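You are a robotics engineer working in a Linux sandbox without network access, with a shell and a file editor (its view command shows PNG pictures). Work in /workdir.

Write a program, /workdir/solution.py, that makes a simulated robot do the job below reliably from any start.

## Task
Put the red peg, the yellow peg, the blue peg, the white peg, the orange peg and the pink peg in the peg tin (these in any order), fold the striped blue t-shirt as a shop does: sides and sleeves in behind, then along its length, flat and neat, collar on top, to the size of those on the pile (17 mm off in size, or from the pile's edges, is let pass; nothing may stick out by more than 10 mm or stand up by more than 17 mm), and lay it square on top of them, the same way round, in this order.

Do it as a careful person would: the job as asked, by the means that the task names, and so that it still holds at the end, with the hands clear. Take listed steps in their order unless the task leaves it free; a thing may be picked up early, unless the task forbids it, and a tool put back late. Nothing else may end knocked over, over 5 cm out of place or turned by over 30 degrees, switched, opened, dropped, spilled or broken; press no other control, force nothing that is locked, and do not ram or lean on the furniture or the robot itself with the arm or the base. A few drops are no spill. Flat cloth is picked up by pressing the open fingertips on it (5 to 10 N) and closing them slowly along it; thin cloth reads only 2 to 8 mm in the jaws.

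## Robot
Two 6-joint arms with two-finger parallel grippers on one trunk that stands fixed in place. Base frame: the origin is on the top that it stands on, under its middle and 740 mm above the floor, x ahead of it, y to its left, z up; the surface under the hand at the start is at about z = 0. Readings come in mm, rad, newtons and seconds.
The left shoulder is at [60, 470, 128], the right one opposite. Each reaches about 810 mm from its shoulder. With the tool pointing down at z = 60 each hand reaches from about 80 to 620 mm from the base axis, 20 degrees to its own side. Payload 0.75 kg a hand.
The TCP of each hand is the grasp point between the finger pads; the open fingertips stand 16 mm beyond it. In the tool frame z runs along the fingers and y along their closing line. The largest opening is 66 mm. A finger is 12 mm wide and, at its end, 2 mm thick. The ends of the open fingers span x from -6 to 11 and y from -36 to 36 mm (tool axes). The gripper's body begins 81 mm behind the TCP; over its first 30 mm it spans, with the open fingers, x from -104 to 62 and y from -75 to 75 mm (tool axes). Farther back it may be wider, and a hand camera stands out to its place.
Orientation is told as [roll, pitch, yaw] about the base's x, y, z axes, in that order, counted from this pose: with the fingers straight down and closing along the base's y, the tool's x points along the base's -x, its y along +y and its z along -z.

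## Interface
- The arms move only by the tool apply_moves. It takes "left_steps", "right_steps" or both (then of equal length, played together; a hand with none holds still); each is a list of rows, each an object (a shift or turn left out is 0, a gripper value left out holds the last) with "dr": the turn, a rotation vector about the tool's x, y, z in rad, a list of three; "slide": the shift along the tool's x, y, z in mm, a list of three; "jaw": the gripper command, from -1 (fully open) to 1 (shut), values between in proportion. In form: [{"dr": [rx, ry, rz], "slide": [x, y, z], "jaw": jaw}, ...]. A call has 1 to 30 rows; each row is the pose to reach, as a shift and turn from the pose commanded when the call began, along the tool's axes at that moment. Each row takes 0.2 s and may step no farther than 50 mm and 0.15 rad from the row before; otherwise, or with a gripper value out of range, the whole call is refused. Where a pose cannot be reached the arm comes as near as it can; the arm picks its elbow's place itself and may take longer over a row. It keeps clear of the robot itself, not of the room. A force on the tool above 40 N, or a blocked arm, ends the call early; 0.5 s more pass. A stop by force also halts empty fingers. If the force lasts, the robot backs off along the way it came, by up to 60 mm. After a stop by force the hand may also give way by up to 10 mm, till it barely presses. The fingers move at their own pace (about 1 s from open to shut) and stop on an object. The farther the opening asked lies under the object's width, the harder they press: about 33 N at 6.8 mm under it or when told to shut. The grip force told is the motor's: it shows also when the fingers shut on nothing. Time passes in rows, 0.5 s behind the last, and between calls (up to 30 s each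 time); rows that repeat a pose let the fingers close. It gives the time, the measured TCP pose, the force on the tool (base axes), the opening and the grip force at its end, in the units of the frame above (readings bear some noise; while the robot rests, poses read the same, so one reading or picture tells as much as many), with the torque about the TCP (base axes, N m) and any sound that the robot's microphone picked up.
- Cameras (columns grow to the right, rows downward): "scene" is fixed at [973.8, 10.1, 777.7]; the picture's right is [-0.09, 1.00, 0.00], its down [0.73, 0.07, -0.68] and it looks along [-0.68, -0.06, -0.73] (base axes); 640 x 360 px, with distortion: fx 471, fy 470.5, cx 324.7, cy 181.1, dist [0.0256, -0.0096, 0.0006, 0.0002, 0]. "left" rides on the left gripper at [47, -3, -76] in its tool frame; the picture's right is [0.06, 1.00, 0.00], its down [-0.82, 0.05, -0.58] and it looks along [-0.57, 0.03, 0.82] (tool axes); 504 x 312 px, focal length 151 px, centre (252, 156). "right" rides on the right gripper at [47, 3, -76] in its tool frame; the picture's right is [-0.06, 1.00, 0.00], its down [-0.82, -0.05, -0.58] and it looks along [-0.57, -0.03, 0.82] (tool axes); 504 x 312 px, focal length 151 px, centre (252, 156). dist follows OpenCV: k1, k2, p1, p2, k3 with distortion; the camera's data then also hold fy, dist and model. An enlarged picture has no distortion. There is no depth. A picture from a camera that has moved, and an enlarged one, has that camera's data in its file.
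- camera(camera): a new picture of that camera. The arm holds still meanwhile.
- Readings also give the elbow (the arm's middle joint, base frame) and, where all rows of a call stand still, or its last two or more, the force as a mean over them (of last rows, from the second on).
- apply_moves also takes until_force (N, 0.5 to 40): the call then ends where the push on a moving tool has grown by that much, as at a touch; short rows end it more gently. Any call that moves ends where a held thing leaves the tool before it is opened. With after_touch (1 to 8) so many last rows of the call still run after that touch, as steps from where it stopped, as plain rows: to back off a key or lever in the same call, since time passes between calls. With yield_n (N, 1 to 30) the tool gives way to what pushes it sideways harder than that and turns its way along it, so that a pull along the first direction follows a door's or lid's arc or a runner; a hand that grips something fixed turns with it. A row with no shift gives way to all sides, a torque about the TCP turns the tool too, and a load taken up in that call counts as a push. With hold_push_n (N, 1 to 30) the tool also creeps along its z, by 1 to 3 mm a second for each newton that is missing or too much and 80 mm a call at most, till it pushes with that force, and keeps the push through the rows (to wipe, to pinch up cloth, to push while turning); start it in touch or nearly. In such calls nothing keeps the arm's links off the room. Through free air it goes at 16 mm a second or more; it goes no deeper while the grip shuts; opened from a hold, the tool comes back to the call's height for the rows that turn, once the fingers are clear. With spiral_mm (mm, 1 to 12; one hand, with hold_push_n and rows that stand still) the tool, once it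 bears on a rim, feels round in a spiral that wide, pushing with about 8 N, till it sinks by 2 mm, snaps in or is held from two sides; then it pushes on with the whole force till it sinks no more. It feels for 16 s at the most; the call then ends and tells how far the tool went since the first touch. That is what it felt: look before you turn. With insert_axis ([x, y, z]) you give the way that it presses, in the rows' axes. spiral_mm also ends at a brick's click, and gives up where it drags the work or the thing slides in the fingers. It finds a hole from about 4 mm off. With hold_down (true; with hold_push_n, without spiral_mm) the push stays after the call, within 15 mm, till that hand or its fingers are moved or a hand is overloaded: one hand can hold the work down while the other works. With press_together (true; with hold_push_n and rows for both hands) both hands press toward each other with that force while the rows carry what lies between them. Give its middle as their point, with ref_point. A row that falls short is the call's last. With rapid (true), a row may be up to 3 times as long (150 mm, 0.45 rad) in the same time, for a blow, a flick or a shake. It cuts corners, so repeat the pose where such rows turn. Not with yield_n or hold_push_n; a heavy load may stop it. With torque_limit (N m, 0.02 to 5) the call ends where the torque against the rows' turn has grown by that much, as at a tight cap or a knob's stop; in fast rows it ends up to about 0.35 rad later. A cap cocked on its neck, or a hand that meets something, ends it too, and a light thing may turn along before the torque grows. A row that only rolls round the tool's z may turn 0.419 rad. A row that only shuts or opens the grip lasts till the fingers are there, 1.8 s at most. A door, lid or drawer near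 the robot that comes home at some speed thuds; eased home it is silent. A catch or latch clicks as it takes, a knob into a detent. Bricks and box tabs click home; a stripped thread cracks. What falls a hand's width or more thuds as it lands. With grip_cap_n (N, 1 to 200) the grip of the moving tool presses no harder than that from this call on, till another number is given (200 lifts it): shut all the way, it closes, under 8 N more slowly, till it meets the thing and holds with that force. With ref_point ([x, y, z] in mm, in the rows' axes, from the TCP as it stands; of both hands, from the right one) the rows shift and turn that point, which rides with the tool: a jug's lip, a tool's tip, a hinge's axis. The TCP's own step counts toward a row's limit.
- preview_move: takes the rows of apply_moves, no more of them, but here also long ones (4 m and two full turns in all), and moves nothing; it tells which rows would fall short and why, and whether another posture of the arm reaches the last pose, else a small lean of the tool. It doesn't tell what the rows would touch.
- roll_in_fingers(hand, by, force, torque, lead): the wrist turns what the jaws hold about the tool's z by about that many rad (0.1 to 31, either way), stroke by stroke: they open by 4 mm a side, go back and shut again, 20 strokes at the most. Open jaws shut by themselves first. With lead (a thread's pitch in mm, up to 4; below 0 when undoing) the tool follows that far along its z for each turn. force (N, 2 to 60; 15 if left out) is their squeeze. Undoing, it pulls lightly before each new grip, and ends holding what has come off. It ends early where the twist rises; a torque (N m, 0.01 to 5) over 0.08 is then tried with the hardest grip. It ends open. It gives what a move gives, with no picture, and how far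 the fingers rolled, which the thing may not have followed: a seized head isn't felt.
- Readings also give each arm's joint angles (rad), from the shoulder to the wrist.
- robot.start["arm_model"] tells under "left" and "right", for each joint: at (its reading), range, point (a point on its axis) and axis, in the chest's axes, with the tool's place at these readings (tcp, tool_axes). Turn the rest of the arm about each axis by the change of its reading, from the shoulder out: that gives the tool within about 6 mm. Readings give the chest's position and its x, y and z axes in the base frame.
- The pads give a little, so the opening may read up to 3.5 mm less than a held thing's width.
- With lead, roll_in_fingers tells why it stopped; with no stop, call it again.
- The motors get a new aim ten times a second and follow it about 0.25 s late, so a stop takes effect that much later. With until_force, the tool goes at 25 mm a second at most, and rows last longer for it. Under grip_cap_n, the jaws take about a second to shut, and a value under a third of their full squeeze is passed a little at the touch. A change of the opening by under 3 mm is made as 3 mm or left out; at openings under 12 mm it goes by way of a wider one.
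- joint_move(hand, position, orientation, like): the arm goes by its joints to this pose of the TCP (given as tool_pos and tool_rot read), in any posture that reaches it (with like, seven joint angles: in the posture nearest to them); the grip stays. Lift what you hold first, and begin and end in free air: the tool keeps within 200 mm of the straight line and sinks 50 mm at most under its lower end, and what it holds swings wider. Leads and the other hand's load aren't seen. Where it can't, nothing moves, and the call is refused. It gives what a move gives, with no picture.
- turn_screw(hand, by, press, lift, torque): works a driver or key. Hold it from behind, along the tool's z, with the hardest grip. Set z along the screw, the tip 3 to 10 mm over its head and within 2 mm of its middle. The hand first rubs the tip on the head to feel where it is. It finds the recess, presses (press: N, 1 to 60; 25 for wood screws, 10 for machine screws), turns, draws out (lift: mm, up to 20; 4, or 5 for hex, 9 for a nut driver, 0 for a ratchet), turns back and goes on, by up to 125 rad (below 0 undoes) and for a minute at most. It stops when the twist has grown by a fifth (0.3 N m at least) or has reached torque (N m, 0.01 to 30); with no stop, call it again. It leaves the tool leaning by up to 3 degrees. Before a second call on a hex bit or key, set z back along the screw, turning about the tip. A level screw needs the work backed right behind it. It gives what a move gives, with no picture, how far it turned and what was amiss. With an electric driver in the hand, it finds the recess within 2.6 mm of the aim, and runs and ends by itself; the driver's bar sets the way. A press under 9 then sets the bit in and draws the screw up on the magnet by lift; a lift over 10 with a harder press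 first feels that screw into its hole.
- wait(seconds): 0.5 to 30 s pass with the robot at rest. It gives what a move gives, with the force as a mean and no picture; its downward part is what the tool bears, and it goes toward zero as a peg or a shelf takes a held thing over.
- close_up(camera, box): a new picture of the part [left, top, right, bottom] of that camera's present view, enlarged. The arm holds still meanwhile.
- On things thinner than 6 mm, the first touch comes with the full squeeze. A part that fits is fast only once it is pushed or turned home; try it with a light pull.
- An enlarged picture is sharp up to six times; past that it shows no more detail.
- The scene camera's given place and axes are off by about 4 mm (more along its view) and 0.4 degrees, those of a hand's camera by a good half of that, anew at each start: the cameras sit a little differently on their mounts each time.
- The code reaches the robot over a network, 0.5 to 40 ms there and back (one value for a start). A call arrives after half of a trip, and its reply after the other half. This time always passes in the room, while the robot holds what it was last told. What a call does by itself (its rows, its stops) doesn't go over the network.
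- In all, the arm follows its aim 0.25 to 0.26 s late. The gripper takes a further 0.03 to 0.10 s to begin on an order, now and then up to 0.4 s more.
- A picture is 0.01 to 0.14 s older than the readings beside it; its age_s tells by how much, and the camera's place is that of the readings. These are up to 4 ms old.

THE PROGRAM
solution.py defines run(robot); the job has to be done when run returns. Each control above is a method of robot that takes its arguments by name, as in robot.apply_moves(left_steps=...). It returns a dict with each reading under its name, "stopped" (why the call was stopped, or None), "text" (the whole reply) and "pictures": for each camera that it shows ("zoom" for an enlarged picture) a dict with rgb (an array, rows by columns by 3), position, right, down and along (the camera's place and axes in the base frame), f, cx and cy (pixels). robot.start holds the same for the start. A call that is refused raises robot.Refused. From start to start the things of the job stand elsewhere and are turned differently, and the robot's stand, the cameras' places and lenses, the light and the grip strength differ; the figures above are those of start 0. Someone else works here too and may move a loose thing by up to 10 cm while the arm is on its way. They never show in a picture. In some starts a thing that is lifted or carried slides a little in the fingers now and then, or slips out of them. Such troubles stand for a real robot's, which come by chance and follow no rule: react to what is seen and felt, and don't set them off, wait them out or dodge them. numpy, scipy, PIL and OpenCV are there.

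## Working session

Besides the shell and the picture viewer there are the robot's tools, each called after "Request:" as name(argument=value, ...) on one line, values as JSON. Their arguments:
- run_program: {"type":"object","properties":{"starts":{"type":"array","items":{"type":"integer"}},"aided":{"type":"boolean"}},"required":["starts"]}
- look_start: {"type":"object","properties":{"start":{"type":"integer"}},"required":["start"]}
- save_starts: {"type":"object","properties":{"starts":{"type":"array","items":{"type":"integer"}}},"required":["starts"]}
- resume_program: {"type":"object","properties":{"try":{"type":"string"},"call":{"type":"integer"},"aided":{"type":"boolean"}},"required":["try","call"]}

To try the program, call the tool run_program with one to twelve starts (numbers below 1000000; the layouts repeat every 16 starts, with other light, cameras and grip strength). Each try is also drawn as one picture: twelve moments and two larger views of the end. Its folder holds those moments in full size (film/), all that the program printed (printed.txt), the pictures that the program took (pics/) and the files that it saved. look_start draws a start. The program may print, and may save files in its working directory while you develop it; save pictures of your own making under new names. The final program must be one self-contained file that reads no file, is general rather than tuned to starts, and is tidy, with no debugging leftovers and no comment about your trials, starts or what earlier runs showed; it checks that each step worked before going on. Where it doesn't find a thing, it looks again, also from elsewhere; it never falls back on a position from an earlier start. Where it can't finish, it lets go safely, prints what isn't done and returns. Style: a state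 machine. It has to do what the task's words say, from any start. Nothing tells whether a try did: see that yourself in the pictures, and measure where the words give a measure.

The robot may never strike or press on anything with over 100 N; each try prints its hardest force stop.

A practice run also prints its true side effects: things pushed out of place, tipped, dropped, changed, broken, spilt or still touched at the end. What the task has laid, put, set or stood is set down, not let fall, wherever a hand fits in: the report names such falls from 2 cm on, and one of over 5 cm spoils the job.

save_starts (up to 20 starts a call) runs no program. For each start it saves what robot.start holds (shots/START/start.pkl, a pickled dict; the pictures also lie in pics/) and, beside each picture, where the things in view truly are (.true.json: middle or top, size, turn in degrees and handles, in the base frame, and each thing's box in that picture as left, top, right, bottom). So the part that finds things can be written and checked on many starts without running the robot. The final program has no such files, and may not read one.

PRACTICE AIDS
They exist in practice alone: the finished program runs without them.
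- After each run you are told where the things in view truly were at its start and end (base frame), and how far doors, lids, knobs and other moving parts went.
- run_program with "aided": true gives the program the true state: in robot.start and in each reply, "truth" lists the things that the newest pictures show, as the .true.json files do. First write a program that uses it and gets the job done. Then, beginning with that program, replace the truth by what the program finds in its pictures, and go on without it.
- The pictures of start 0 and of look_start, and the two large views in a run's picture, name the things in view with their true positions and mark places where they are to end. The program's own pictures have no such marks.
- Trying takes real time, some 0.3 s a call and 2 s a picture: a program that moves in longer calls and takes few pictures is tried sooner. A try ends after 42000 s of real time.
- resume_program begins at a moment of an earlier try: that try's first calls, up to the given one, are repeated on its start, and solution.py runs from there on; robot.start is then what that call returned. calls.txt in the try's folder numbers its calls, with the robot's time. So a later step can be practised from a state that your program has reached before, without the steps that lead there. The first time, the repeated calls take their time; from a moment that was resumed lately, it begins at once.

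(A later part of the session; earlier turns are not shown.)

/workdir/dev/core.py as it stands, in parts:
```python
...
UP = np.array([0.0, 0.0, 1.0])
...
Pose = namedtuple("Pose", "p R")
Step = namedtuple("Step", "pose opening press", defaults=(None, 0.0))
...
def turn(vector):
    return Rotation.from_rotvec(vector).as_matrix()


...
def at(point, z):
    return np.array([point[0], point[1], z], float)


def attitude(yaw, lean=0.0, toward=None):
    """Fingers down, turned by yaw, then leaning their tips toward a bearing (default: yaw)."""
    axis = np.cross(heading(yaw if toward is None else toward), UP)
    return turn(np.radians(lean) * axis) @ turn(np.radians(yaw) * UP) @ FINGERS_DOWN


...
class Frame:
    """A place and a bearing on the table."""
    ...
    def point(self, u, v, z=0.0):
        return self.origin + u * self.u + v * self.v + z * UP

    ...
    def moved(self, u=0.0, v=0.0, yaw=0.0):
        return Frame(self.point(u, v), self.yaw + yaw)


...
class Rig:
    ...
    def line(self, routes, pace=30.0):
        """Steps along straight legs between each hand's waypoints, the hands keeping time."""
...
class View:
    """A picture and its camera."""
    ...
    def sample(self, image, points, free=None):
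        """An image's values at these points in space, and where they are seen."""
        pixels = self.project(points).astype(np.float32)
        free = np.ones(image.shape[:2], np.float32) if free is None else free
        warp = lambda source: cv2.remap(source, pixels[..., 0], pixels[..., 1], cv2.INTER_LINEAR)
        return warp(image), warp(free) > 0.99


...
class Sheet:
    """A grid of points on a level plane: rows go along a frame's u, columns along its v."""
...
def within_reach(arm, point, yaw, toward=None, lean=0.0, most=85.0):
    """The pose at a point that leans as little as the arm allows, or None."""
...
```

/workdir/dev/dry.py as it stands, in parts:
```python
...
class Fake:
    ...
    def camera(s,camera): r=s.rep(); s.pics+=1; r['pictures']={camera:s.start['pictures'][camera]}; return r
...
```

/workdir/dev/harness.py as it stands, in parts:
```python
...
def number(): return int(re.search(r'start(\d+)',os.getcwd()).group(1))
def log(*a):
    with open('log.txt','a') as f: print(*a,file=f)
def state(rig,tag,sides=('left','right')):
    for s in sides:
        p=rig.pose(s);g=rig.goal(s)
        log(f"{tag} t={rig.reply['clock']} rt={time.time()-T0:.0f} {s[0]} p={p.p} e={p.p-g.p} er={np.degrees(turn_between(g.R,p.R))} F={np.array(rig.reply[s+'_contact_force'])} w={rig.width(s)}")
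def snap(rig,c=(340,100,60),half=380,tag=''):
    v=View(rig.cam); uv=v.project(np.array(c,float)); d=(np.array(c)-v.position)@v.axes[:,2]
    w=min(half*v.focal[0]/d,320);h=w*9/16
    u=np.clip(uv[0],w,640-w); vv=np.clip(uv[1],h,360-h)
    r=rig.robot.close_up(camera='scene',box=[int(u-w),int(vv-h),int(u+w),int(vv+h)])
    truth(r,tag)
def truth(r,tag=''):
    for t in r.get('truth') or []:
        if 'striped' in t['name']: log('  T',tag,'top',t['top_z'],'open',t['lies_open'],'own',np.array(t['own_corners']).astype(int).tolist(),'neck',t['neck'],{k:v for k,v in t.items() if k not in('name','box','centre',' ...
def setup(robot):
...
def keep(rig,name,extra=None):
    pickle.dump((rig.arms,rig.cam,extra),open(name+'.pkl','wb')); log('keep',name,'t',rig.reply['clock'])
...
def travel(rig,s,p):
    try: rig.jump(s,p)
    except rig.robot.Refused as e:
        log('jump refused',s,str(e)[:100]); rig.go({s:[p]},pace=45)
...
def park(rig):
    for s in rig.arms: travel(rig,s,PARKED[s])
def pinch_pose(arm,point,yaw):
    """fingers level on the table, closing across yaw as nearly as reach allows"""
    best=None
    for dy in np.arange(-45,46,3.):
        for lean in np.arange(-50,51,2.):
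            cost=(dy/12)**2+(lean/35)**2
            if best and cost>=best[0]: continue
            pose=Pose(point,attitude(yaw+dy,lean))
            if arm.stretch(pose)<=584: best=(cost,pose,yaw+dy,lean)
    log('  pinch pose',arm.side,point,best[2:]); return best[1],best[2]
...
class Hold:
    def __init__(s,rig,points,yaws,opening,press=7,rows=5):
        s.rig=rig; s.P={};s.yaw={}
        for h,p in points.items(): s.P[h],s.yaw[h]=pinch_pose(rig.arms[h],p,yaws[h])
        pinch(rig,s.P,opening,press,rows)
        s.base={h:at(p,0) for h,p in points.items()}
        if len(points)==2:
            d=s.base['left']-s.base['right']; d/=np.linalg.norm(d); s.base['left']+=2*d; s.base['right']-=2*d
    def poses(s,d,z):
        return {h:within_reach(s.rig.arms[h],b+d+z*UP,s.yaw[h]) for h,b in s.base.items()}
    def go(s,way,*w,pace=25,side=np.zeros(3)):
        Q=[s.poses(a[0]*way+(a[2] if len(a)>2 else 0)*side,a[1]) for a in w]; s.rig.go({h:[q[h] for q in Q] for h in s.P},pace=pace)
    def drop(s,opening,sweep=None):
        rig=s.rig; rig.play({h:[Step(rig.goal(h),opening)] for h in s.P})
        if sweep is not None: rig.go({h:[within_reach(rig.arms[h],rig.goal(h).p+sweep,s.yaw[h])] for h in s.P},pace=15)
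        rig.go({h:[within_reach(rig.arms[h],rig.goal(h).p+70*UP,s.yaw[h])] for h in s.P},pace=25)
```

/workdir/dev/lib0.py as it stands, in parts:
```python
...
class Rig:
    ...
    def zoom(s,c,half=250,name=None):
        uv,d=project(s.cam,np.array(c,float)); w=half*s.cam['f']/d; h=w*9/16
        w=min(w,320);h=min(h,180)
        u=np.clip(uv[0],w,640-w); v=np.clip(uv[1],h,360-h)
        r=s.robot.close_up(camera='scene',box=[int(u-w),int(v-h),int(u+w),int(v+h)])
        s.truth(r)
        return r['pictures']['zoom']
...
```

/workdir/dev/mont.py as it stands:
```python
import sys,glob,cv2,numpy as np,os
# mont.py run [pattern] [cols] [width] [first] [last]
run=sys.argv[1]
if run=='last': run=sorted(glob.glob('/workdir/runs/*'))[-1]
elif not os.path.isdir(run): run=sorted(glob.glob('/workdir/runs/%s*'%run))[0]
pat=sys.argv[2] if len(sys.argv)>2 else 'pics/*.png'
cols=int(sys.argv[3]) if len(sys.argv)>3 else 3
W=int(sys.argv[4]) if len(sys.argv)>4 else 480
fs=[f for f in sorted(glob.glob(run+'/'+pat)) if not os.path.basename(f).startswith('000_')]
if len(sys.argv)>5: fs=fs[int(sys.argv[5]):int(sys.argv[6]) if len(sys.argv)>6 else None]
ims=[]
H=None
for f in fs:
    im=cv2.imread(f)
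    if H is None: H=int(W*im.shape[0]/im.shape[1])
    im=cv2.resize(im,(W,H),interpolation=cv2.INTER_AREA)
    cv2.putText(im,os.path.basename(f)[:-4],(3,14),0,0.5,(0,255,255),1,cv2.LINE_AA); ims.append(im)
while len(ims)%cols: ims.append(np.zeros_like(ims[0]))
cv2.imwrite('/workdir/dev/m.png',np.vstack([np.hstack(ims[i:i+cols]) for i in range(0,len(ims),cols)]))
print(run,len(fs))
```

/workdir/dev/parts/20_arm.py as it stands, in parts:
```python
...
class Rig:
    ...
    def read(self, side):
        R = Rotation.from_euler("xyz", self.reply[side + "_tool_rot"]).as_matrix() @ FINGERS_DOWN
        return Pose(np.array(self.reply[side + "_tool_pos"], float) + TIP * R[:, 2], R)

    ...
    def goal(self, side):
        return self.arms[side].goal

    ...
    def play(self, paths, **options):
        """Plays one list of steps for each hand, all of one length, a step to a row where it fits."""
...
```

```bash
cd /workdir; for s in 12 28 44 60; do echo == $s; cut -c1-170 runs/009_start$s/log.txt | grep -E '^(shut|  T|  pinch|keep|frame)' | head -24; done; python3 dev/mont.py 009_start12 'pics/*zoom.png' 2 640; cp dev/m.png dev/m0.png;  python3 dev/mont.py 009_start44 'pics/*zoom.png' 2 640
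```

```text
== 12
  pinch pose right [163.3  10.8   3. ] (np.float64(0.5927442274993068), np.float64(0.0))
  pinch pose left [544.3  14.8   3. ] (np.float64(-2.4072557725006933), np.float64(34.0))
shut t=12.3 rt=98 r p=[161.8  12.    2.3] e=[-1.5  1.1 -0.7] er=[ 0.1  0.1 -0.2] F=[-0.7 -2.5 10.7] w=3.8
shut t=12.3 rt=98 l p=[544.7  13.6   7.7] e=[ 0.4 -1.2  4.7] er=[ 0.1 -0.9 -0.7] F=[ 4.8 -7.8 14.9] w=4.2
  T  top 179.0 open 0.5 own [[566, 99, 109], [563, 249, 3], [216, 330, 2], [218, 101, 27]] neck [134.0, 119.0, 86.0] 
  T  top 88.0 open 0.72 own [[566, 6, 23], [564, 228, 3], [217, 311, 2], [226, 75, 1]] neck [132.0, 60.0, 17.0] 
  T  top 26.0 open 0.79 own [[564, -26, 2], [565, 181, 3], [217, 265, 3], [228, 43, 9]] neck [133.0, 11.0, 2.0] 
  T  top 21.0 open 0.8 own [[575, -42, 2], [580, 165, 2], [234, 258, 3], [240, 37, 10]] neck [145.0, 7.0, 2.0] 
keep a t 27.2
frame [576.8   8.5   0. ] -1.0864411548555584
  pinch pose right [175.7 111.2   3. ] (np.float64(4.913558845144442), np.float64(18.0))
  pinch pose left [556.6 103.9   3. ] (np.float64(-1.0864411548555584), np.float64(14.0))
shut t=36.8 rt=443 r p=[175.5 111.    5.7] e=[-0.2 -0.2  2.7] er=[-0.1 -0.7  0.5] F=[ -1.8 -13.8  13. ] w=3.8
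shut t=36.8 rt=443 l p=[555.4  99.4   4.1] e=[-1.2 -4.5  1.1] er=[ 0.  -0.2 -0.4] F=[ 8.8 -8.8 13.2] w=3.5
  T  top 181.0 open 0.27 own [[575, -44, 2], [578, -44, 111], [227, -46, 19], [237, 52, 8]] neck [148.0, -64.0, 97.0] 
  T  top 90.0 open 0.46 own [[575, -44, 2], [581, 50, 20], [228, -30, 5], [237, 52, 7]] neck [146.0, 4.0, 25.0] 
  T  top 24.0 open 0.57 own [[577, -21, 2], [583, 72, 1], [232, -7, 6], [238, 65, 2]] neck [153.0, 50.0, 2.0] 
  T  top 23.0 open 0.59 own [[578, -6, 2], [582, 96, 1], [230, 11, 5], [239, 70, 2]] neck [155.0, 69.0, 2.0] 
keep b t 51.2
  pinch pose right [358.5  -9.3   6. ] (np.float64(88.91355884514444), np.float64(0.0))
  pinch pose left [360.8 114.6   6. ] (np.float64(-91.08644115485556), np.float64(0.0))
== 28
  pinch pose right [163.3  10.8   3. ] (np.float64(0.5927442274993068), np.float64(0.0))
  pinch pose left [544.3  14.8   3. ] (np.float64(-2.4072557725006933), np.float64(34.0))
shut t=11.7 rt=89 r p=[161.7  10.3   2. ] e=[-1.7 -0.5 -1. ] er=[-0.2  0.2 -0. ] F=[-0.9 -4.5 12. ] w=3.3
shut t=11.7 rt=89 l p=[543.4  11.9   8. ] e=[-0.9 -2.9  5. ] er=[ 0.2 -1.1 -0.9] F=[ 4.  -7.2 13.4] w=2.6
  T  top 171.0 open 0.57 own [[557, 83, 100], [565, 234, 2], [219, 336, 2], [221, 81, 21]] neck [134.0, 129.0, 85.0] 
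  T  top 81.0 open 0.74 own [[562, 21, 18], [559, 232, 2], [211, 320, 4], [233, 78, 1]] neck [130.0, 70.0, 24.0] 
  T  top 29.0 open 0.77 own [[561, -24, 2], [558, 178, 2], [219, 263, 6], [234, 46, 9]] neck [132.0, 13.0, 2.0] 
  T  top 29.0 open 0.8 own [[560, -24, 2], [558, 178, 2], [219, 263, 5], [234, 47, 9]] neck [132.0, 14.0, 2.0] 
keep a t 25.3
frame [557.7  21.5   0. ] -0.11771451091370011
  pinch pose right [154.9 117.3   3. ] (np.float64(5.8822854890863), np.float64(24.0))
  pinch pose left [535.9 116.5   3. ] (np.float64(-0.11771451091370011), np.float64(6.0))
shut t=34.9 rt=369 r p=[155.9 116.9   7.3] e=[ 1.  -0.4  4.3] er=[-0.3 -1.2  0.5] F=[  0.2 -12.4  14.8] w=4.0
shut t=34.9 rt=369 l p=[535.4 113.3   2.8] e=[-0.5 -3.2 -0.2] er=[ 0.3  0.  -0.2] F=[-6.6  2.8 11.5] w=4.0
  T  top 170.0 open 0.27 own [[567, -23, 2], [563, -25, 89], [213, 24, 27], [232, 16, 26]] neck [137.0, -36.0, 67.0] 
  T  top 87.0 open 0.45 own [[566, -22, 2], [559, 82, 11], [211, 70, 1], [227, 58, 4]] neck [137.0, 23.0, 2.0] 
  T  top 23.0 open 0.59 own [[567, -18, 2], [565, 97, 1], [209, 71, 1], [226, 59, 1]] neck [143.0, 48.0, 2.0] 
  T  top 23.0 open 0.59 own [[567, -18, 2], [564, 97, 2], [209, 71, 1], [226, 59, 1]] neck [143.0, 48.0, 2.0] 
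keep b t 48.2
  pinch pose right [339.6  -5.1   6. ] (np.float64(89.8822854890863), np.float64(0.0))
  pinch pose left [339.9 118.9   6. ] (np.float64(-90.1177145109137), np.float64(0.0))
== 44
  pinch pose right [163.3  10.8   3. ] (np.float64(0.5927442274993068), np.float64(0.0))
  pinch pose left [544.3  14.8   3. ] (np.float64(-2.4072557725006933), np.float64(34.0))
shut t=12.2 rt=101 r p=[162.8  11.7   2. ] e=[-0.5  0.8 -1. ] er=[ 0.1  0.1 -0.3] F=[ 0.3  3.8 11.3] w=3.7
shut t=12.2 rt=101 l p=[543.7  12.3   8.1] e=[-0.6 -2.5  5.1] er=[ 0.1 -1.1 -0.7] F=[-0.7 -0.4 12.1] w=4.5
  T  top 365.0 open 0.12 own [[565, -9, 299], [559, 18, 95], [215, 41, 21], [217, 6, 215]] neck [131.0, 18.0, 270.0] 
  T  top 259.0 open 0.16 own [[565, 103, 190], [561, 112, 2], [217, 39, 2], [216, 105, 108]] neck [132.0, 121.0, 165.0] 
  T  top 186.0 open 0.36 own [[567, 184, 119], [559, 112, 2], [219, 40, 2], [218, 188, 36]] neck [135.0, 200.0, 94.0] 
  T  top 90.0 open 0.38 own [[563, 89, 19], [559, 113, 2], [219, 40, 2], [219, 177, 6]] neck [134.0, 143.0, 19.0] 
  T  top 25.0 open 0.47 own [[565, 59, 2], [558, 86, 2], [220, 15, 1], [217, 145, 6]] neck [133.0, 96.0, 2.0] 
  T  top 22.0 open 0.49 own [[562, 57, 2], [558, 83, 2], [221, 13, 1], [218, 145, 6]] neck [135.0, 92.0, 2.0] 
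keep b t 31.7
  pinch pose right [348.   44.8   6. ] (np.float64(90.59274422749931), np.float64(6.0))
  pinch pose left [346.7 168.7   6. ] (np.float64(-89.40725577250069), np.float64(0.0))
== 60
  pinch pose right [163.3  10.8   3. ] (np.float64(0.5927442274993068), np.float64(0.0))
  pinch pose left [544.3  14.8   3. ] (np.float64(-2.4072557725006933), np.float64(34.0))
shut t=12.1 rt=108 r p=[162.5  13.    2.2] e=[-0.9  2.1 -0.8] er=[ 0.2 -0.1 -0.2] F=[ 0.2  0.2 11.8] w=3.4
shut t=12.1 rt=108 l p=[542.9  11.1   8. ] e=[-1.4 -3.7  5. ] er=[ 0.  -0.8 -0.8] F=[-4.2  3.9 12. ] w=3.4
  T  top 364.0 open 0.13 own [[568, -11, 304], [562, 24, 97], [218, 36, 19], [219, 4, 214]] neck [133.0, 17.0, 268.0] 
  T  top 256.0 open 0.18 own [[568, 121, 192], [563, 125, 2], [214, 41, 2], [220, 131, 106]] neck [134.0, 140.0, 161.0] 
  T  top 162.0 open 0.41 own [[566, 220, 96], [562, 124, 2], [216, 41, 4], [222, 214, 15]] neck [138.0, 233.0, 69.0] 
  T  top 91.0 open 0.41 own [[564, 136, 22], [562, 124, 2], [216, 41, 4], [224, 218, 5]] neck [137.0, 196.0, 14.0] 
  T  top 25.0 open 0.44 own [[566, 106, 7], [561, 104, 1], [224, 24, 3], [223, 194, 8]] neck [136.0, 150.0, 4.0] 
  T  top 22.0 open 0.46 own [[565, 110, 7], [560, 102, 2], [225, 21, 3], [222, 190, 8]] neck [137.0, 137.0, 2.0] 
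keep b t 30.8
  pinch pose right [347.5  95.7   6. ] (np.float64(90.59274422749931), np.float64(18.0))
  pinch pose left [346.2 219.7   6. ] (np.float64(-89.40725577250069), np.float64(0.0))
/workdir/runs/009_start12 8
/workdir/runs/009_start44 6
```

View /workdir/dev/m0.png

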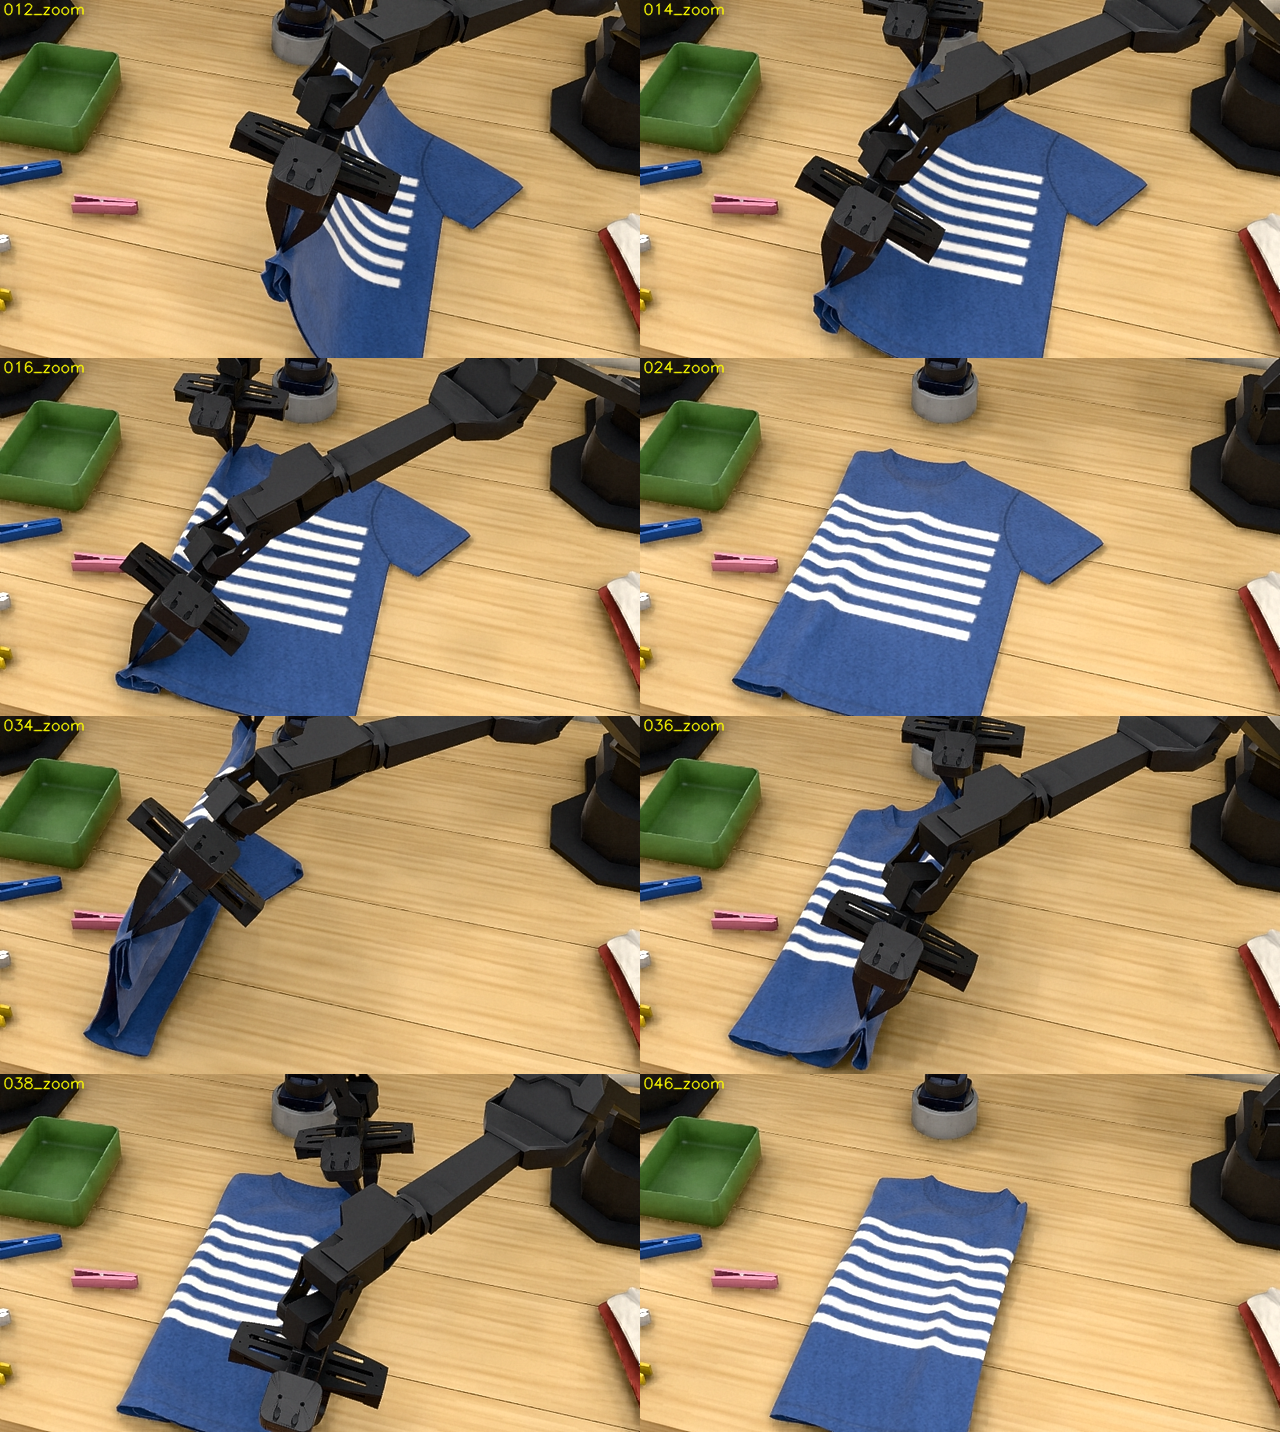

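View /workdir/dev/m.png

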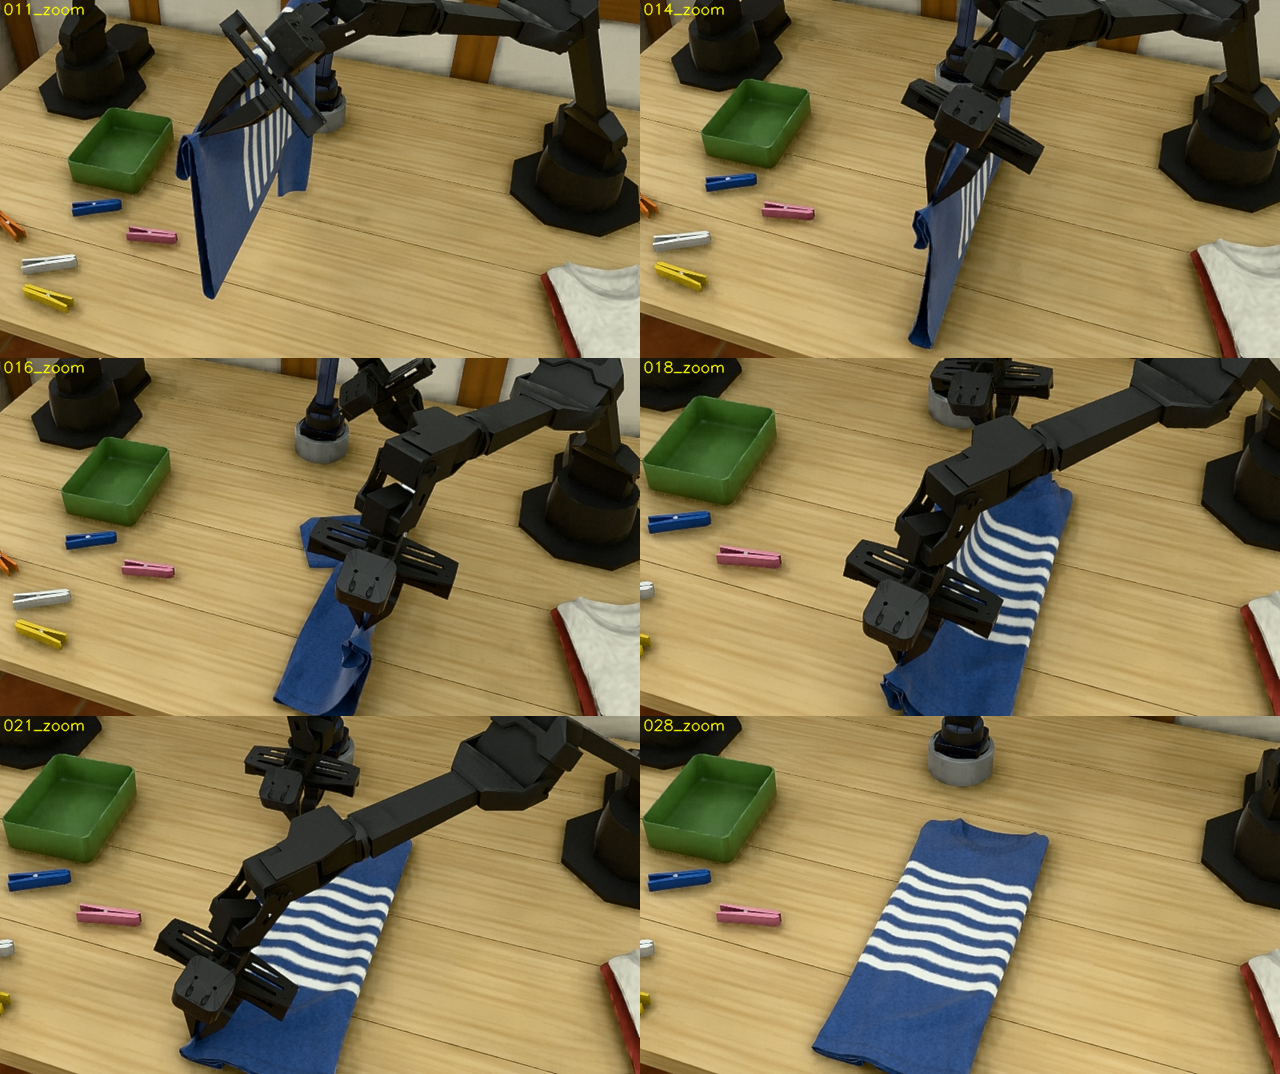

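```bash
cd /workdir/dev; cat > top.py <<'EOF'
"""top.py out cx cy half z pic... : top-down views with a 20 mm grid ticks"""
import sys,json,cv2,numpy as np,glob
from core import *
def load(f):
    d=json.load(open(f[:-4]+'.json')); d['rgb']=cv2.imread(f)[...,::-1]; return View(d)
def top(f,cx,cy,hx,hy,z,k=1.0):
    v=load(f); sh=Sheet(Frame((cx,cy),0),(-hx,hx),(-hy,hy),1/k,z); im=v.sample(v.rgb,sh.points)[0][...,::-1].copy()
    for y in range(int(np.ceil((cy-hy)/50)*50),int(cy+hy),50):
        c=int((y-cy+hy)*k); cv2.line(im,(c,0),(c,8),(0,0,255)); cv2.putText(im,str(y),(c-10,20),0,.35,(0,0,0))
        for x in range(int(np.ceil((cx-hx)/50)*50),int(cx+hx),50): cv2.circle(im,(c,int((x-cx+hx)*k)),1,(0,0,255),-1)
    for x in range(int(np.ceil((cx-hx)/50)*50),int(cx+hx),50): cv2.putText(im,str(x),(0,int((x-cx+hx)*k)+4),0,.35,(0,0,0))
    cv2.putText(im,f.split('/')[-3][4:]+' '+f.split('/')[-1][:3],(3,im.shape[0]-5),0,.45,(0,0,0)); return im
if __name__=='__main__':
    cx,cy,hx,hy,z,k=map(float,sys.argv[1:7]); fs=[]
    for a in sys.argv[7:]:
        r,i=a.split(':') if ':' in a else (a,'-1'); fs.append(sorted(glob.glob(f'/workdir/runs/{r}/pics/*zoom.png'))[int(i)])
    cv2.imwrite('/workdir/dev/m.png',np.hstack([top(f,cx,cy,hx,hy,z,k) for f in fs]))
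EOF
python3 top.py 360 85 260 160 6 1.1 009_start12 009_start28 009_start44 009_start60; grep -n . ../runs/009_start44/calls.txt | sed -n '18,26p';  grep -n . ../runs/009_start12/calls.txt | sed -n '34,40p'; cat ../runs/009_start12/log.txt | grep -E '^(laid|keep)' | cut -c1-100
```

```text
18:18 25.0 s apply_moves
19:19 26.2 s apply_moves
20:20 27.4 s apply_moves
21:21 29.3 s joint_move
22:22 31.7 s joint_move
23:23 31.7 s close_up
24:24 34.0 s joint_move
25:25 36.9 s apply_moves
34:34 46.8 s apply_moves
35:35 48.8 s joint_move
36:36 51.2 s joint_move
37:37 51.3 s close_up
38:38 53.3 s joint_move
39:39 56.1 s apply_moves
laid t=19.2 rt=255 l p=[546.9 -54.6  14.9] e=[-0.1  0.6  2.9] er=[-0.3 -0.  -0.1] F=[-13.5  14.7   1
laid t=19.2 rt=255 r p=[163.8 -59.3  10.4] e=[ 1.7 -0.1 -1.6] er=[-0.5  0.  -0.1] F=[ 1.6 11.3 -2.7]
keep a t 27.2
laid t=43.3 rt=567 l p=[560.6 128.7  11.7] e=[ 1.4 -0.1 -0.3] er=[0.1 0.3 0. ] F=[ 0.9 -1.6  3.3] w=
laid t=43.3 rt=567 r p=[180.5 134.1  11.6] e=[ 6.4 -2.  -0.4] er=[-0.3 -0.2 -0.2] F=[2.2 3.5 3.6] w=
keep b t 51.2
```

View /workdir/dev/m.png

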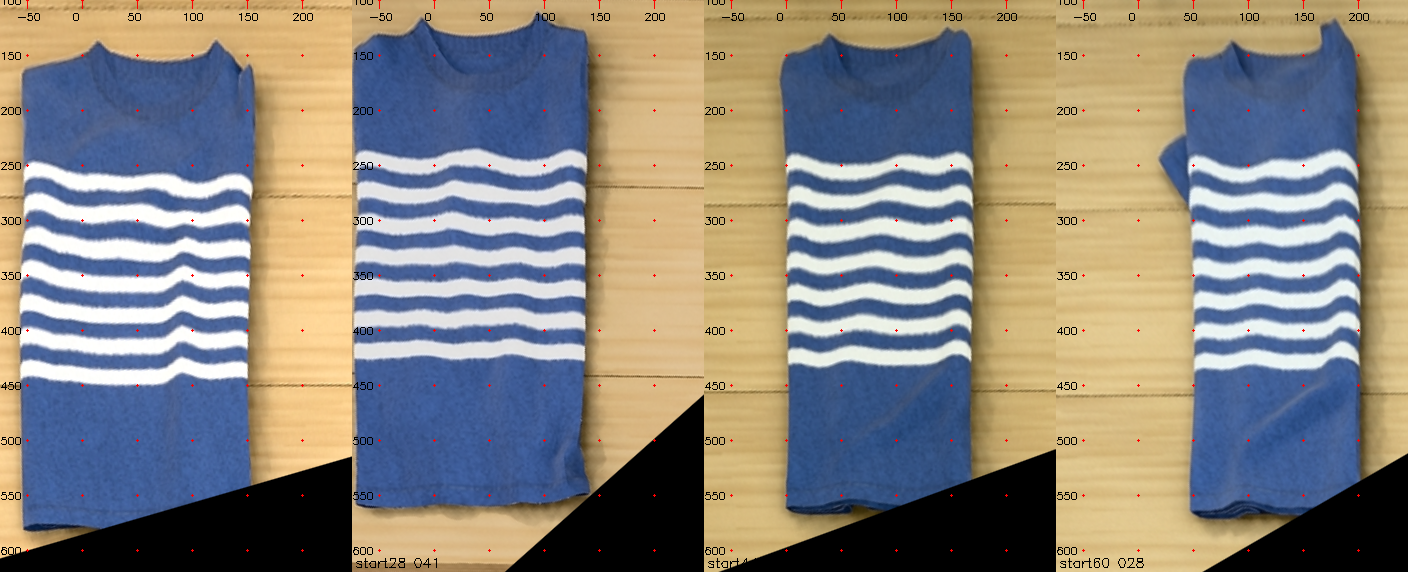

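```bash
cd /workdir/dev; cat >> harness.py <<'EOF'
import traceback
def guarded(f):
    def run(robot):
        try: f(robot)
        except Exception as e:
            log(traceback.format_exc()); print('EXC',repr(e)[:200])
    return run
def alltruth(rig,tag=''):
    r=rig.robot.camera(camera='scene')
    for t in r['truth']:
        if 'folded' in t['name']: log('  P',tag,t['name'],t['centre'],t['yaw'])
    truth(r,tag)
EOF
python3 - <<'EOF'
h=open('/workdir/dev/harness.py').read()
h=h.replace("def pinch_pose(arm,point,yaw):","def pinch_pose(arm,point,yaw,least=-50):").replace("np.arange(-50,51,2.)","np.arange(least,51,2.)")
h=h.replace("opening,press=7,rows=5):","opening,press=7,rows=5,least=None):").replace("s.rig=rig; s.P={};s.yaw={}","s.rig=rig; s.P={};s.yaw={}; s.least=least")
h=h.replace("pinch_pose(rig.arms[h],p,yaws[h])","pinch_pose(rig.arms[h],p,yaws[h],-50 if least is None else least)")
h=h.replace("return {h:within_reach(s.rig.arms[h],b+d+z*UP,s.yaw[h]) for h,b in s.base.items()}","return {h:s.at(h,b+d+z*UP) for h,b in s.base.items()}\n    def at(s,h,p):\n        if s.least is None: return within_reach(s.rig.arms[h],p,s.yaw[h])\n        return within_reach(s.rig.arms[h],p,s.yaw[h],s.yaw[h],s.least)")
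h=h.replace("within_reach(rig.arms[h],rig.goal(h).p+sweep,s.yaw[h])","s.at(h,rig.goal(h).p+sweep)").replace("within_reach(rig.arms[h],rig.goal(h).p+70*UP,s.yaw[h])","s.at(h,rig.goal(h).p+70*UP)")
open('/workdir/dev/harness.py','w').write(h)
EOF
cat > /workdir/solution.py <<'EOF'
import sys; sys.path.insert(0,'/workdir/dev')
from harness import *
def zlay(rig,shirt,op=40,zr=192,y0=-35):
    H=Hold(rig,{'right':shirt.point(-403,-88,3),'left':shirt.point(-22,-88,3)},{'right':shirt.yaw,'left':shirt.yaw},op); v=shirt.v
    run1=357-zr+5; end=y0+run1-zr-10
    H.go(v,(0,12),(10,100),(y0+10,250),(y0,357),(y0+run1*.55,357-run1*.55),(y0+run1,zr),pace=30)
    H.go(v,(end+75,75),(end+20,22),(end,12)); state(rig,'laid')
    H.drop(op,-v*35); park(rig); snap(rig)
    return shirt.moved(0,-88+end-19+95)
def half(rig,strip,op,u=-218,sweep=True):
    H=Hold(rig,{'right':strip.point(u,-64,6),'left':strip.point(u,64,6)},{'right':strip.yaw+90,'left':strip.yaw-90},op,least=36); snap(rig)
    H.go(strip.u,(0,20),(-40,120),(-90,235)); state(rig,'top'); snap(rig,(350,50,100),450)
    H.go(strip.u,(30,115)); snap(rig)
    H.go(strip.u,(120,38),(145,25)); state(rig,'laid'); snap(rig)
    H.drop(op,strip.u*35 if sweep else None); park(rig); snap(rig,(400,80,20),260)
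    return strip.moved(u+145+15-115)
def edge_pose(f,u,v,z,lean,w):
    """lower fingertip at (u,v,z); fingertips point along -v"""
    R=turn(np.radians(-lean)*f.u)@attitude(f.yaw); y=R[:,1]
    return Pose(f.point(u,v,z)-y*(w/2+1),R)
def transfer(rig,pk,pile,kind,scoop):
    L='left'; E=95; u=-8
    travel(rig,L,edge_pose(pk,u,E+28,80,10,66))
    rig.go({L:[Step(edge_pose(pk,u,E+28,12,10,66),66)]},pace=20)
    rig.play({L:[Step(edge_pose(pk,u,E+28,1,10,66),None,p) for p in(0,3,6,6)]}); state(rig,'press',[L]); snap(rig,pk.point(0,60,20),220)
    steps=[]
    for w in (56,46,36,28,20,14):
        lean=np.degrees(np.arcsin(min(11/w,.72))) if scoop else 10
        inner=E-38 if scoop else E-38+(66-w)/2
        steps.append(Step(edge_pose(pk,u,inner+w*np.cos(np.radians(lean)),1,lean,w),w,6+(len(steps)%2)))
    rig.play({L:steps+[Step(steps[-1].pose,0,3)]*2}); state(rig,'shut',[L]); snap(rig,pk.point(0,60,20),220)
    G=lambda f,v,z,lean:Pose(f.point(u,v,z),turn(np.radians(-lean)*f.u)@attitude(f.yaw))
    g=E-30
    mid=Frame((pk.origin+pile.point(0,-260))/2,(pk.yaw+pile.yaw)/2)
    rig.go({L:[G(pk,g+10,22,45),G(mid,g+10,25,45),G(pile,-260+g,25,45),G(pile,-215+g,30,45)]}); state(rig,'beside',[L]); snap(rig,pile.point(0,-130,40),300)
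    ways={'low':[[(-135,75,60),(-95,85,65)],[(-20,80,65)],[(g,56,55)]],
          'mid':[[(-140,100,65),(-110,140,70)],[(-30,115,70)],[(g-20,66,65),(g,56,55)]],
          'hang':[[(-160,120,50),(-110,215,30)],[(-25,130,55)],[(g-20,66,65),(g,56,55)]]}[kind]
    for w in ways: rig.go({L:[G(pile,*a) for a in w]},pace=20); state(rig,'way',[L]); snap(rig,pile.point(0,-60,60),280)
    p=rig.goal(L); rig.play({L:[Step(p,40)]}); rig.go({L:[Pose(p.p+55*pile.v+5*UP,p.R),Pose(p.p+70*pile.v+90*UP,p.R)]},pace=20)
    travel(rig,L,Pose(np.array([300.,250,250]),attitude(0))); snap(rig,pile.point(0,0,50),200); alltruth(rig)
def piletest(rig,pile):
    L='left'; P=lambda v,z:Pose(pile.point(0,v,z),attitude(pile.yaw))
    alltruth(rig); travel(rig,L,P(0,120)); rig.go({L:[P(0,50)]}); rig.play({L:[Step(P(0,42),None,p) for p in (0,3,6,6)]}); state(rig,'on',[L]); snap(rig,pile.point(0,0,50),200)
    rig.play({L:[Step(P(v,42),None,6) for v in np.arange(-10,-81,-10)]}); state(rig,'drag',[L]); alltruth(rig)
    rig.go({L:[P(-80,120)]}); alltruth(rig)
@guarded
def run(robot):
    rig,shirt=setup(robot); n=number(); pile=Frame((354,550),16)
    if n==76: return piletest(rig,pile)
    strip=zlay(rig,shirt); keep(rig,'b',strip)
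    pk=half(rig,strip,50 if n in(12,28) else 66,sweep=n!=28); keep(rig,'c',pk); log('pk',pk.origin)
    transfer(rig,pk,pile,{12:'low',28:'mid',44:'hang',60:'mid'}[n],n!=60)
EOF
python3 dry.py 12 28 44 60 76| awk '!s[$1 $2 $3]++' | head -30
```

```text
12 ok 52 calls 70 s 14 pics /tmp/tmphkopn8qy_start12
28 ok 51 calls 69 s 14 pics /tmp/tmppstox1no_start28
44 ok 52 calls 72 s 14 pics /tmp/tmpby4qdbab_start44
60 ok 52 calls 71 s 14 pics /tmp/tmpayrosaij_start60
76 ok 11 calls 12 s 4 pics /tmp/tmpf64ztg0z_start76
```

Request:
run_program(starts=[12,28,44,60,76], aided=true)

```text
start 12: the program ran to its end; ended at 75 s after 52 calls; force stops 0; side effects: wl pile was pushed out of place; picture: runs/010_start12/film.png
truly, at the start (base frame, mm): peg middle [578.0, -381.0, 8.0], turned 97.0 degrees; tin top [244.0, -294.0, 4.0], turned 93.0 degrees; peg middle [569.0, -241.0, 8.0], turned -92.0 degrees; peg middle [377.0, -272.0, 8.0], turned 120.0 degrees; peg middle [512.0, -274.0, 8.0], turned 120.0 degrees; peg middle [462.0, -386.0, 8.0], turned -113.0 degrees; peg middle [406.0, -155.0, 8.0], turned 101.0 degrees; striped blue t-shirt middle [334.0, 100.0, 2.0], its own corners (two of the hem, then the upper outer ends) [[565.0, -67.0, 2.0], [566.0, 266.0, 2.0], [219.0, 352.0, 3.0], [219.0, -152.0, 3.0]], the middle of its top edge [131.0, 100.0, 2.0], 100% lying open; folded cream t-shirt middle [354.0, 540.0, 31.0], turned 106.0 degrees; peg tin middle [244.0, -294.0, 25.0], turned 93.0 degrees; folded red t-shirt middle [345.0, 529.0, 10.0], turned 104.0 degrees
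truly, at the end (base frame, mm): peg middle [578.0, -381.0, 8.0], turned 97.0 degrees; tin top [244.0, -294.0, 4.0], turned 93.0 degrees; peg middle [569.0, -241.0, 8.0], turned -92.0 degrees; peg middle [377.0, -272.0, 8.0], turned 120.0 degrees; peg middle [512.0, -274.0, 8.0], turned 120.0 degrees; peg middle [462.0, -386.0, 8.0], turned -113.0 degrees; peg middle [406.0, -155.0, 8.0], turned 101.0 degrees; striped blue t-shirt middle [384.0, 524.0, 45.0], its own corners (two of the hem, then the upper outer ends) [[274.0, 412.0, 24.0], [280.0, 549.0, 48.0], [363.0, 520.0, 41.0], [345.0, 542.0, 53.0]], the middle of its top edge [293.0, 529.0, 65.0], 27% lying open; peg tin middle [244.0, -294.0, 25.0], turned 93.0 degrees; folded red t-shirt middle [344.0, 533.0, 10.0], turned 104.0 degrees; folded cream t-shirt middle [321.0, 611.0, 31.0], turned 126.0 degrees

start 28: the program ran to its end; ended at 73 s after 51 calls; force stops 0; side effects: none; picture: runs/010_start28/film.png
truly, at the start (base frame, mm): peg middle [578.0, -381.0, 8.0], turned 97.0 degrees; tin top [244.0, -294.0, 4.0], turned 93.0 degrees; peg middle [569.0, -241.0, 8.0], turned -92.0 degrees; peg middle [377.0, -272.0, 8.0], turned 120.0 degrees; peg middle [512.0, -274.0, 8.0], turned 120.0 degrees; peg middle [462.0, -386.0, 8.0], turned -113.0 degrees; peg middle [406.0, -155.0, 8.0], turned 101.0 degrees; striped blue t-shirt middle [334.0, 100.0, 2.0], its own corners (two of the hem, then the upper outer ends) [[565.0, -67.0, 2.0], [566.0, 266.0, 2.0], [219.0, 352.0, 3.0], [219.0, -152.0, 3.0]], the middle of its top edge [131.0, 100.0, 2.0], 100% lying open; folded cream t-shirt middle [354.0, 540.0, 31.0], turned 106.0 degrees; folded red t-shirt middle [345.0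, 529.0, 10.0], turned 104.0 degrees; peg tin middle [244.0, -294.0, 25.0], turned 93.0 degrees
truly, at the end (base frame, mm): peg middle [578.0, -381.0, 8.0], turned 97.0 degrees; tin top [244.0, -294.0, 4.0], turned 93.0 degrees; peg middle [569.0, -241.0, 8.0], turned -92.0 degrees; peg middle [377.0, -272.0, 8.0], turned 120.0 degrees; peg middle [512.0, -274.0, 8.0], turned 120.0 degrees; peg middle [462.0, -386.0, 8.0], turned -113.0 degrees; peg middle [406.0, -155.0, 8.0], turned 101.0 degrees; striped blue t-shirt middle [380.0, 524.0, 49.0], its own corners (two of the hem, then the upper outer ends) [[269.0, 447.0, 33.0], [266.0, 551.0, 54.0], [351.0, 521.0, 47.0], [345.0, 554.0, 52.0]], the middle of its top edge [286.0, 526.0, 62.0], 27% lying open; peg tin middle [244.0, -294.0, 25.0], turned 93.0 degrees; folded red t-shirt middle [344.0, 535.0, 10.0], turned 104.0 degrees; folded cream t-shirt middle [346.0, 584.0, 31.0], turned 106.0 degrees

start 44: the program ran to its end; ended at 59 s after 38 calls; force stops 0; side effects: wl tee is still touched; picture: runs/010_start44/film.png
truly, at the start (base frame, mm): peg middle [578.0, -381.0, 8.0], turned 97.0 degrees; tin top [244.0, -294.0, 4.0], turned 93.0 degrees; peg middle [569.0, -241.0, 8.0], turned -92.0 degrees; peg middle [377.0, -272.0, 8.0], turned 120.0 degrees; peg middle [512.0, -274.0, 8.0], turned 120.0 degrees; peg middle [462.0, -386.0, 8.0], turned -113.0 degrees; peg middle [406.0, -155.0, 8.0], turned 101.0 degrees; striped blue t-shirt middle [334.0, 100.0, 2.0], its own corners (two of the hem, then the upper outer ends) [[565.0, -67.0, 2.0], [566.0, 266.0, 2.0], [219.0, 352.0, 3.0], [219.0, -152.0, 3.0]], the middle of its top edge [131.0, 100.0, 2.0], 100%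 lying open; folded cream t-shirt middle [354.0, 540.0, 31.0], turned 106.0 degrees; folded red t-shirt middle [345.0, 529.0, 10.0], turned 104.0 degrees; peg tin middle [244.0, -294.0, 25.0], turned 93.0 degrees
truly, at the end (base frame, mm): peg middle [578.0, -381.0, 8.0], turned 97.0 degrees; tin top [244.0, -294.0, 4.0], turned 93.0 degrees; peg middle [569.0, -241.0, 8.0], turned -92.0 degrees; peg middle [377.0, -272.0, 8.0], turned 120.0 degrees; peg middle [512.0, -274.0, 8.0], turned 120.0 degrees; peg middle [462.0, -386.0, 8.0], turned -113.0 degrees; peg middle [406.0, -155.0, 8.0], turned 101.0 degrees; striped blue t-shirt middle [425.0, 18.0, 12.0], its own corners (two of the hem, then the upper outer ends) [[300.0, -57.0, 14.0], [314.0, 87.0, 9.0], [392.0, 22.0, 6.0], [384.0, 43.0, 12.0]], the middle of its top edge [325.0, 9.0, 7.0], 29% lying open; peg tin middle [244.0, -294.0, 25.0], turned 93.0 degrees; folded red t-shirt middle [345.0, 529.0, 10.0], turned 104.0 degrees; folded cream t-shirt middle [354.0, 540.0, 31.0], turned 106.0 degrees
EXC Trouble('a move was stopped: stopped in row 8 (left hand): the held thing left the tool; the commanded pose is now the measured one')

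start 60: the program ran to its end; ended at 74 s after 52 calls; force stops 0; side effects: none; picture: runs/010_start60/film.png
truly, at the start (base frame, mm): peg middle [578.0, -381.0, 8.0], turned 97.0 degrees; tin top [244.0, -294.0, 4.0], turned 93.0 degrees; peg middle [569.0, -241.0, 8.0], turned -92.0 degrees; peg middle [377.0, -272.0, 8.0], turned 120.0 degrees; peg middle [512.0, -274.0, 8.0], turned 120.0 degrees; peg middle [462.0, -386.0, 8.0], turned -113.0 degrees; peg middle [406.0, -155.0, 8.0], turned 101.0 degrees; striped blue t-shirt middle [334.0, 100.0, 2.0], its own corners (two of the hem, then the upper outer ends) [[565.0, -67.0, 2.0], [566.0, 266.0, 2.0], [219.0, 352.0, 3.0], [219.0, -152.0, 3.0]], the middle of its top edge [131.0, 100.0, 2.0], 100% lying open; folded cream t-shirt middle [354.0, 540.0, 31.0], turned 106.0 degrees; folded red t-shirt middle [345.0, 529.0, 10.0], turned 104.0 degrees; peg tin middle [244.0, -294.0, 25.0], turned 93.0 degrees
truly, at the end (base frame, mm): peg middle [578.0, -381.0, 8.0], turned 97.0 degrees; tin top [244.0, -294.0, 4.0], turned 93.0 degrees; peg middle [569.0, -241.0, 8.0], turned -92.0 degrees; peg middle [377.0, -272.0, 8.0], turned 120.0 degrees; peg middle [512.0, -274.0, 8.0], turned 120.0 degrees; peg middle [462.0, -386.0, 8.0], turned -113.0 degrees; peg middle [406.0, -155.0, 8.0], turned 101.0 degrees; striped blue t-shirt middle [385.0, 523.0, 48.0], its own corners (two of the hem, then the upper outer ends) [[275.0, 436.0, 34.0], [284.0, 605.0, 55.0], [345.0, 589.0, 54.0], [365.0, 522.0, 56.0]], the middle of its top edge [286.0, 520.0, 49.0], 29% lying open; peg tin middle [244.0, -294.0, 25.0], turned 93.0 degrees; folded red t-shirt middle [344.0, 532.0, 10.0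], turned 104.0 degrees; folded cream t-shirt middle [347.0, 571.0, 31.0], turned 107.0 degrees

start 76: the program ran to its end; ended at 11 s after 11 calls; force stops 0; side effects: wl pile was pushed out of place; picture: runs/010_start76/film.png
truly, at the start (base frame, mm): peg middle [578.0, -381.0, 8.0], turned 97.0 degrees; tin top [244.0, -294.0, 4.0], turned 93.0 degrees; peg middle [569.0, -241.0, 8.0], turned -92.0 degrees; peg middle [377.0, -272.0, 8.0], turned 120.0 degrees; peg middle [512.0, -274.0, 8.0], turned 120.0 degrees; peg middle [462.0, -386.0, 8.0], turned -113.0 degrees; peg middle [406.0, -155.0, 8.0], turned 101.0 degrees; striped blue t-shirt middle [334.0, 100.0, 2.0], its own corners (two of the hem, then the upper outer ends) [[565.0, -67.0, 2.0], [566.0, 266.0, 2.0], [219.0, 352.0, 3.0], [219.0, -152.0, 3.0]], the middle of its top edge [131.0, 100.0, 2.0], 100% lying open; peg tin middle [244.0, -294.0, 25.0], turned 93.0 degrees
truly, at the end (base frame, mm): peg middle [578.0, -381.0, 8.0], turned 97.0 degrees; tin top [244.0, -294.0, 4.0], turned 93.0 degrees; peg middle [569.0, -241.0, 8.0], turned -92.0 degrees; peg middle [377.0, -272.0, 8.0], turned 120.0 degrees; peg middle [512.0, -274.0, 8.0], turned 120.0 degrees; peg middle [462.0, -386.0, 8.0], turned -113.0 degrees; peg middle [406.0, -155.0, 8.0], turned 101.0 degrees; striped blue t-shirt middle [334.0, 100.0, 2.0], its own corners (two of the hem, then the upper outer ends) [[565.0, -67.0, 2.0], [566.0, 266.0, 2.0], [219.0, 352.0, 3.0], [219.0, -152.0, 3.0]], the middle of its top edge [131.0, 100.0, 2.0], 100% lying open; folded cream t-shirt middle [376.0, 469.0, 31.0], turned 106.0 degrees; folded red t-shirt middle [367.0, 458.0, 10.0], turned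 103.0 degrees; peg tin middle [244.0, -294.0, 25.0], turned 93.0 degrees
```

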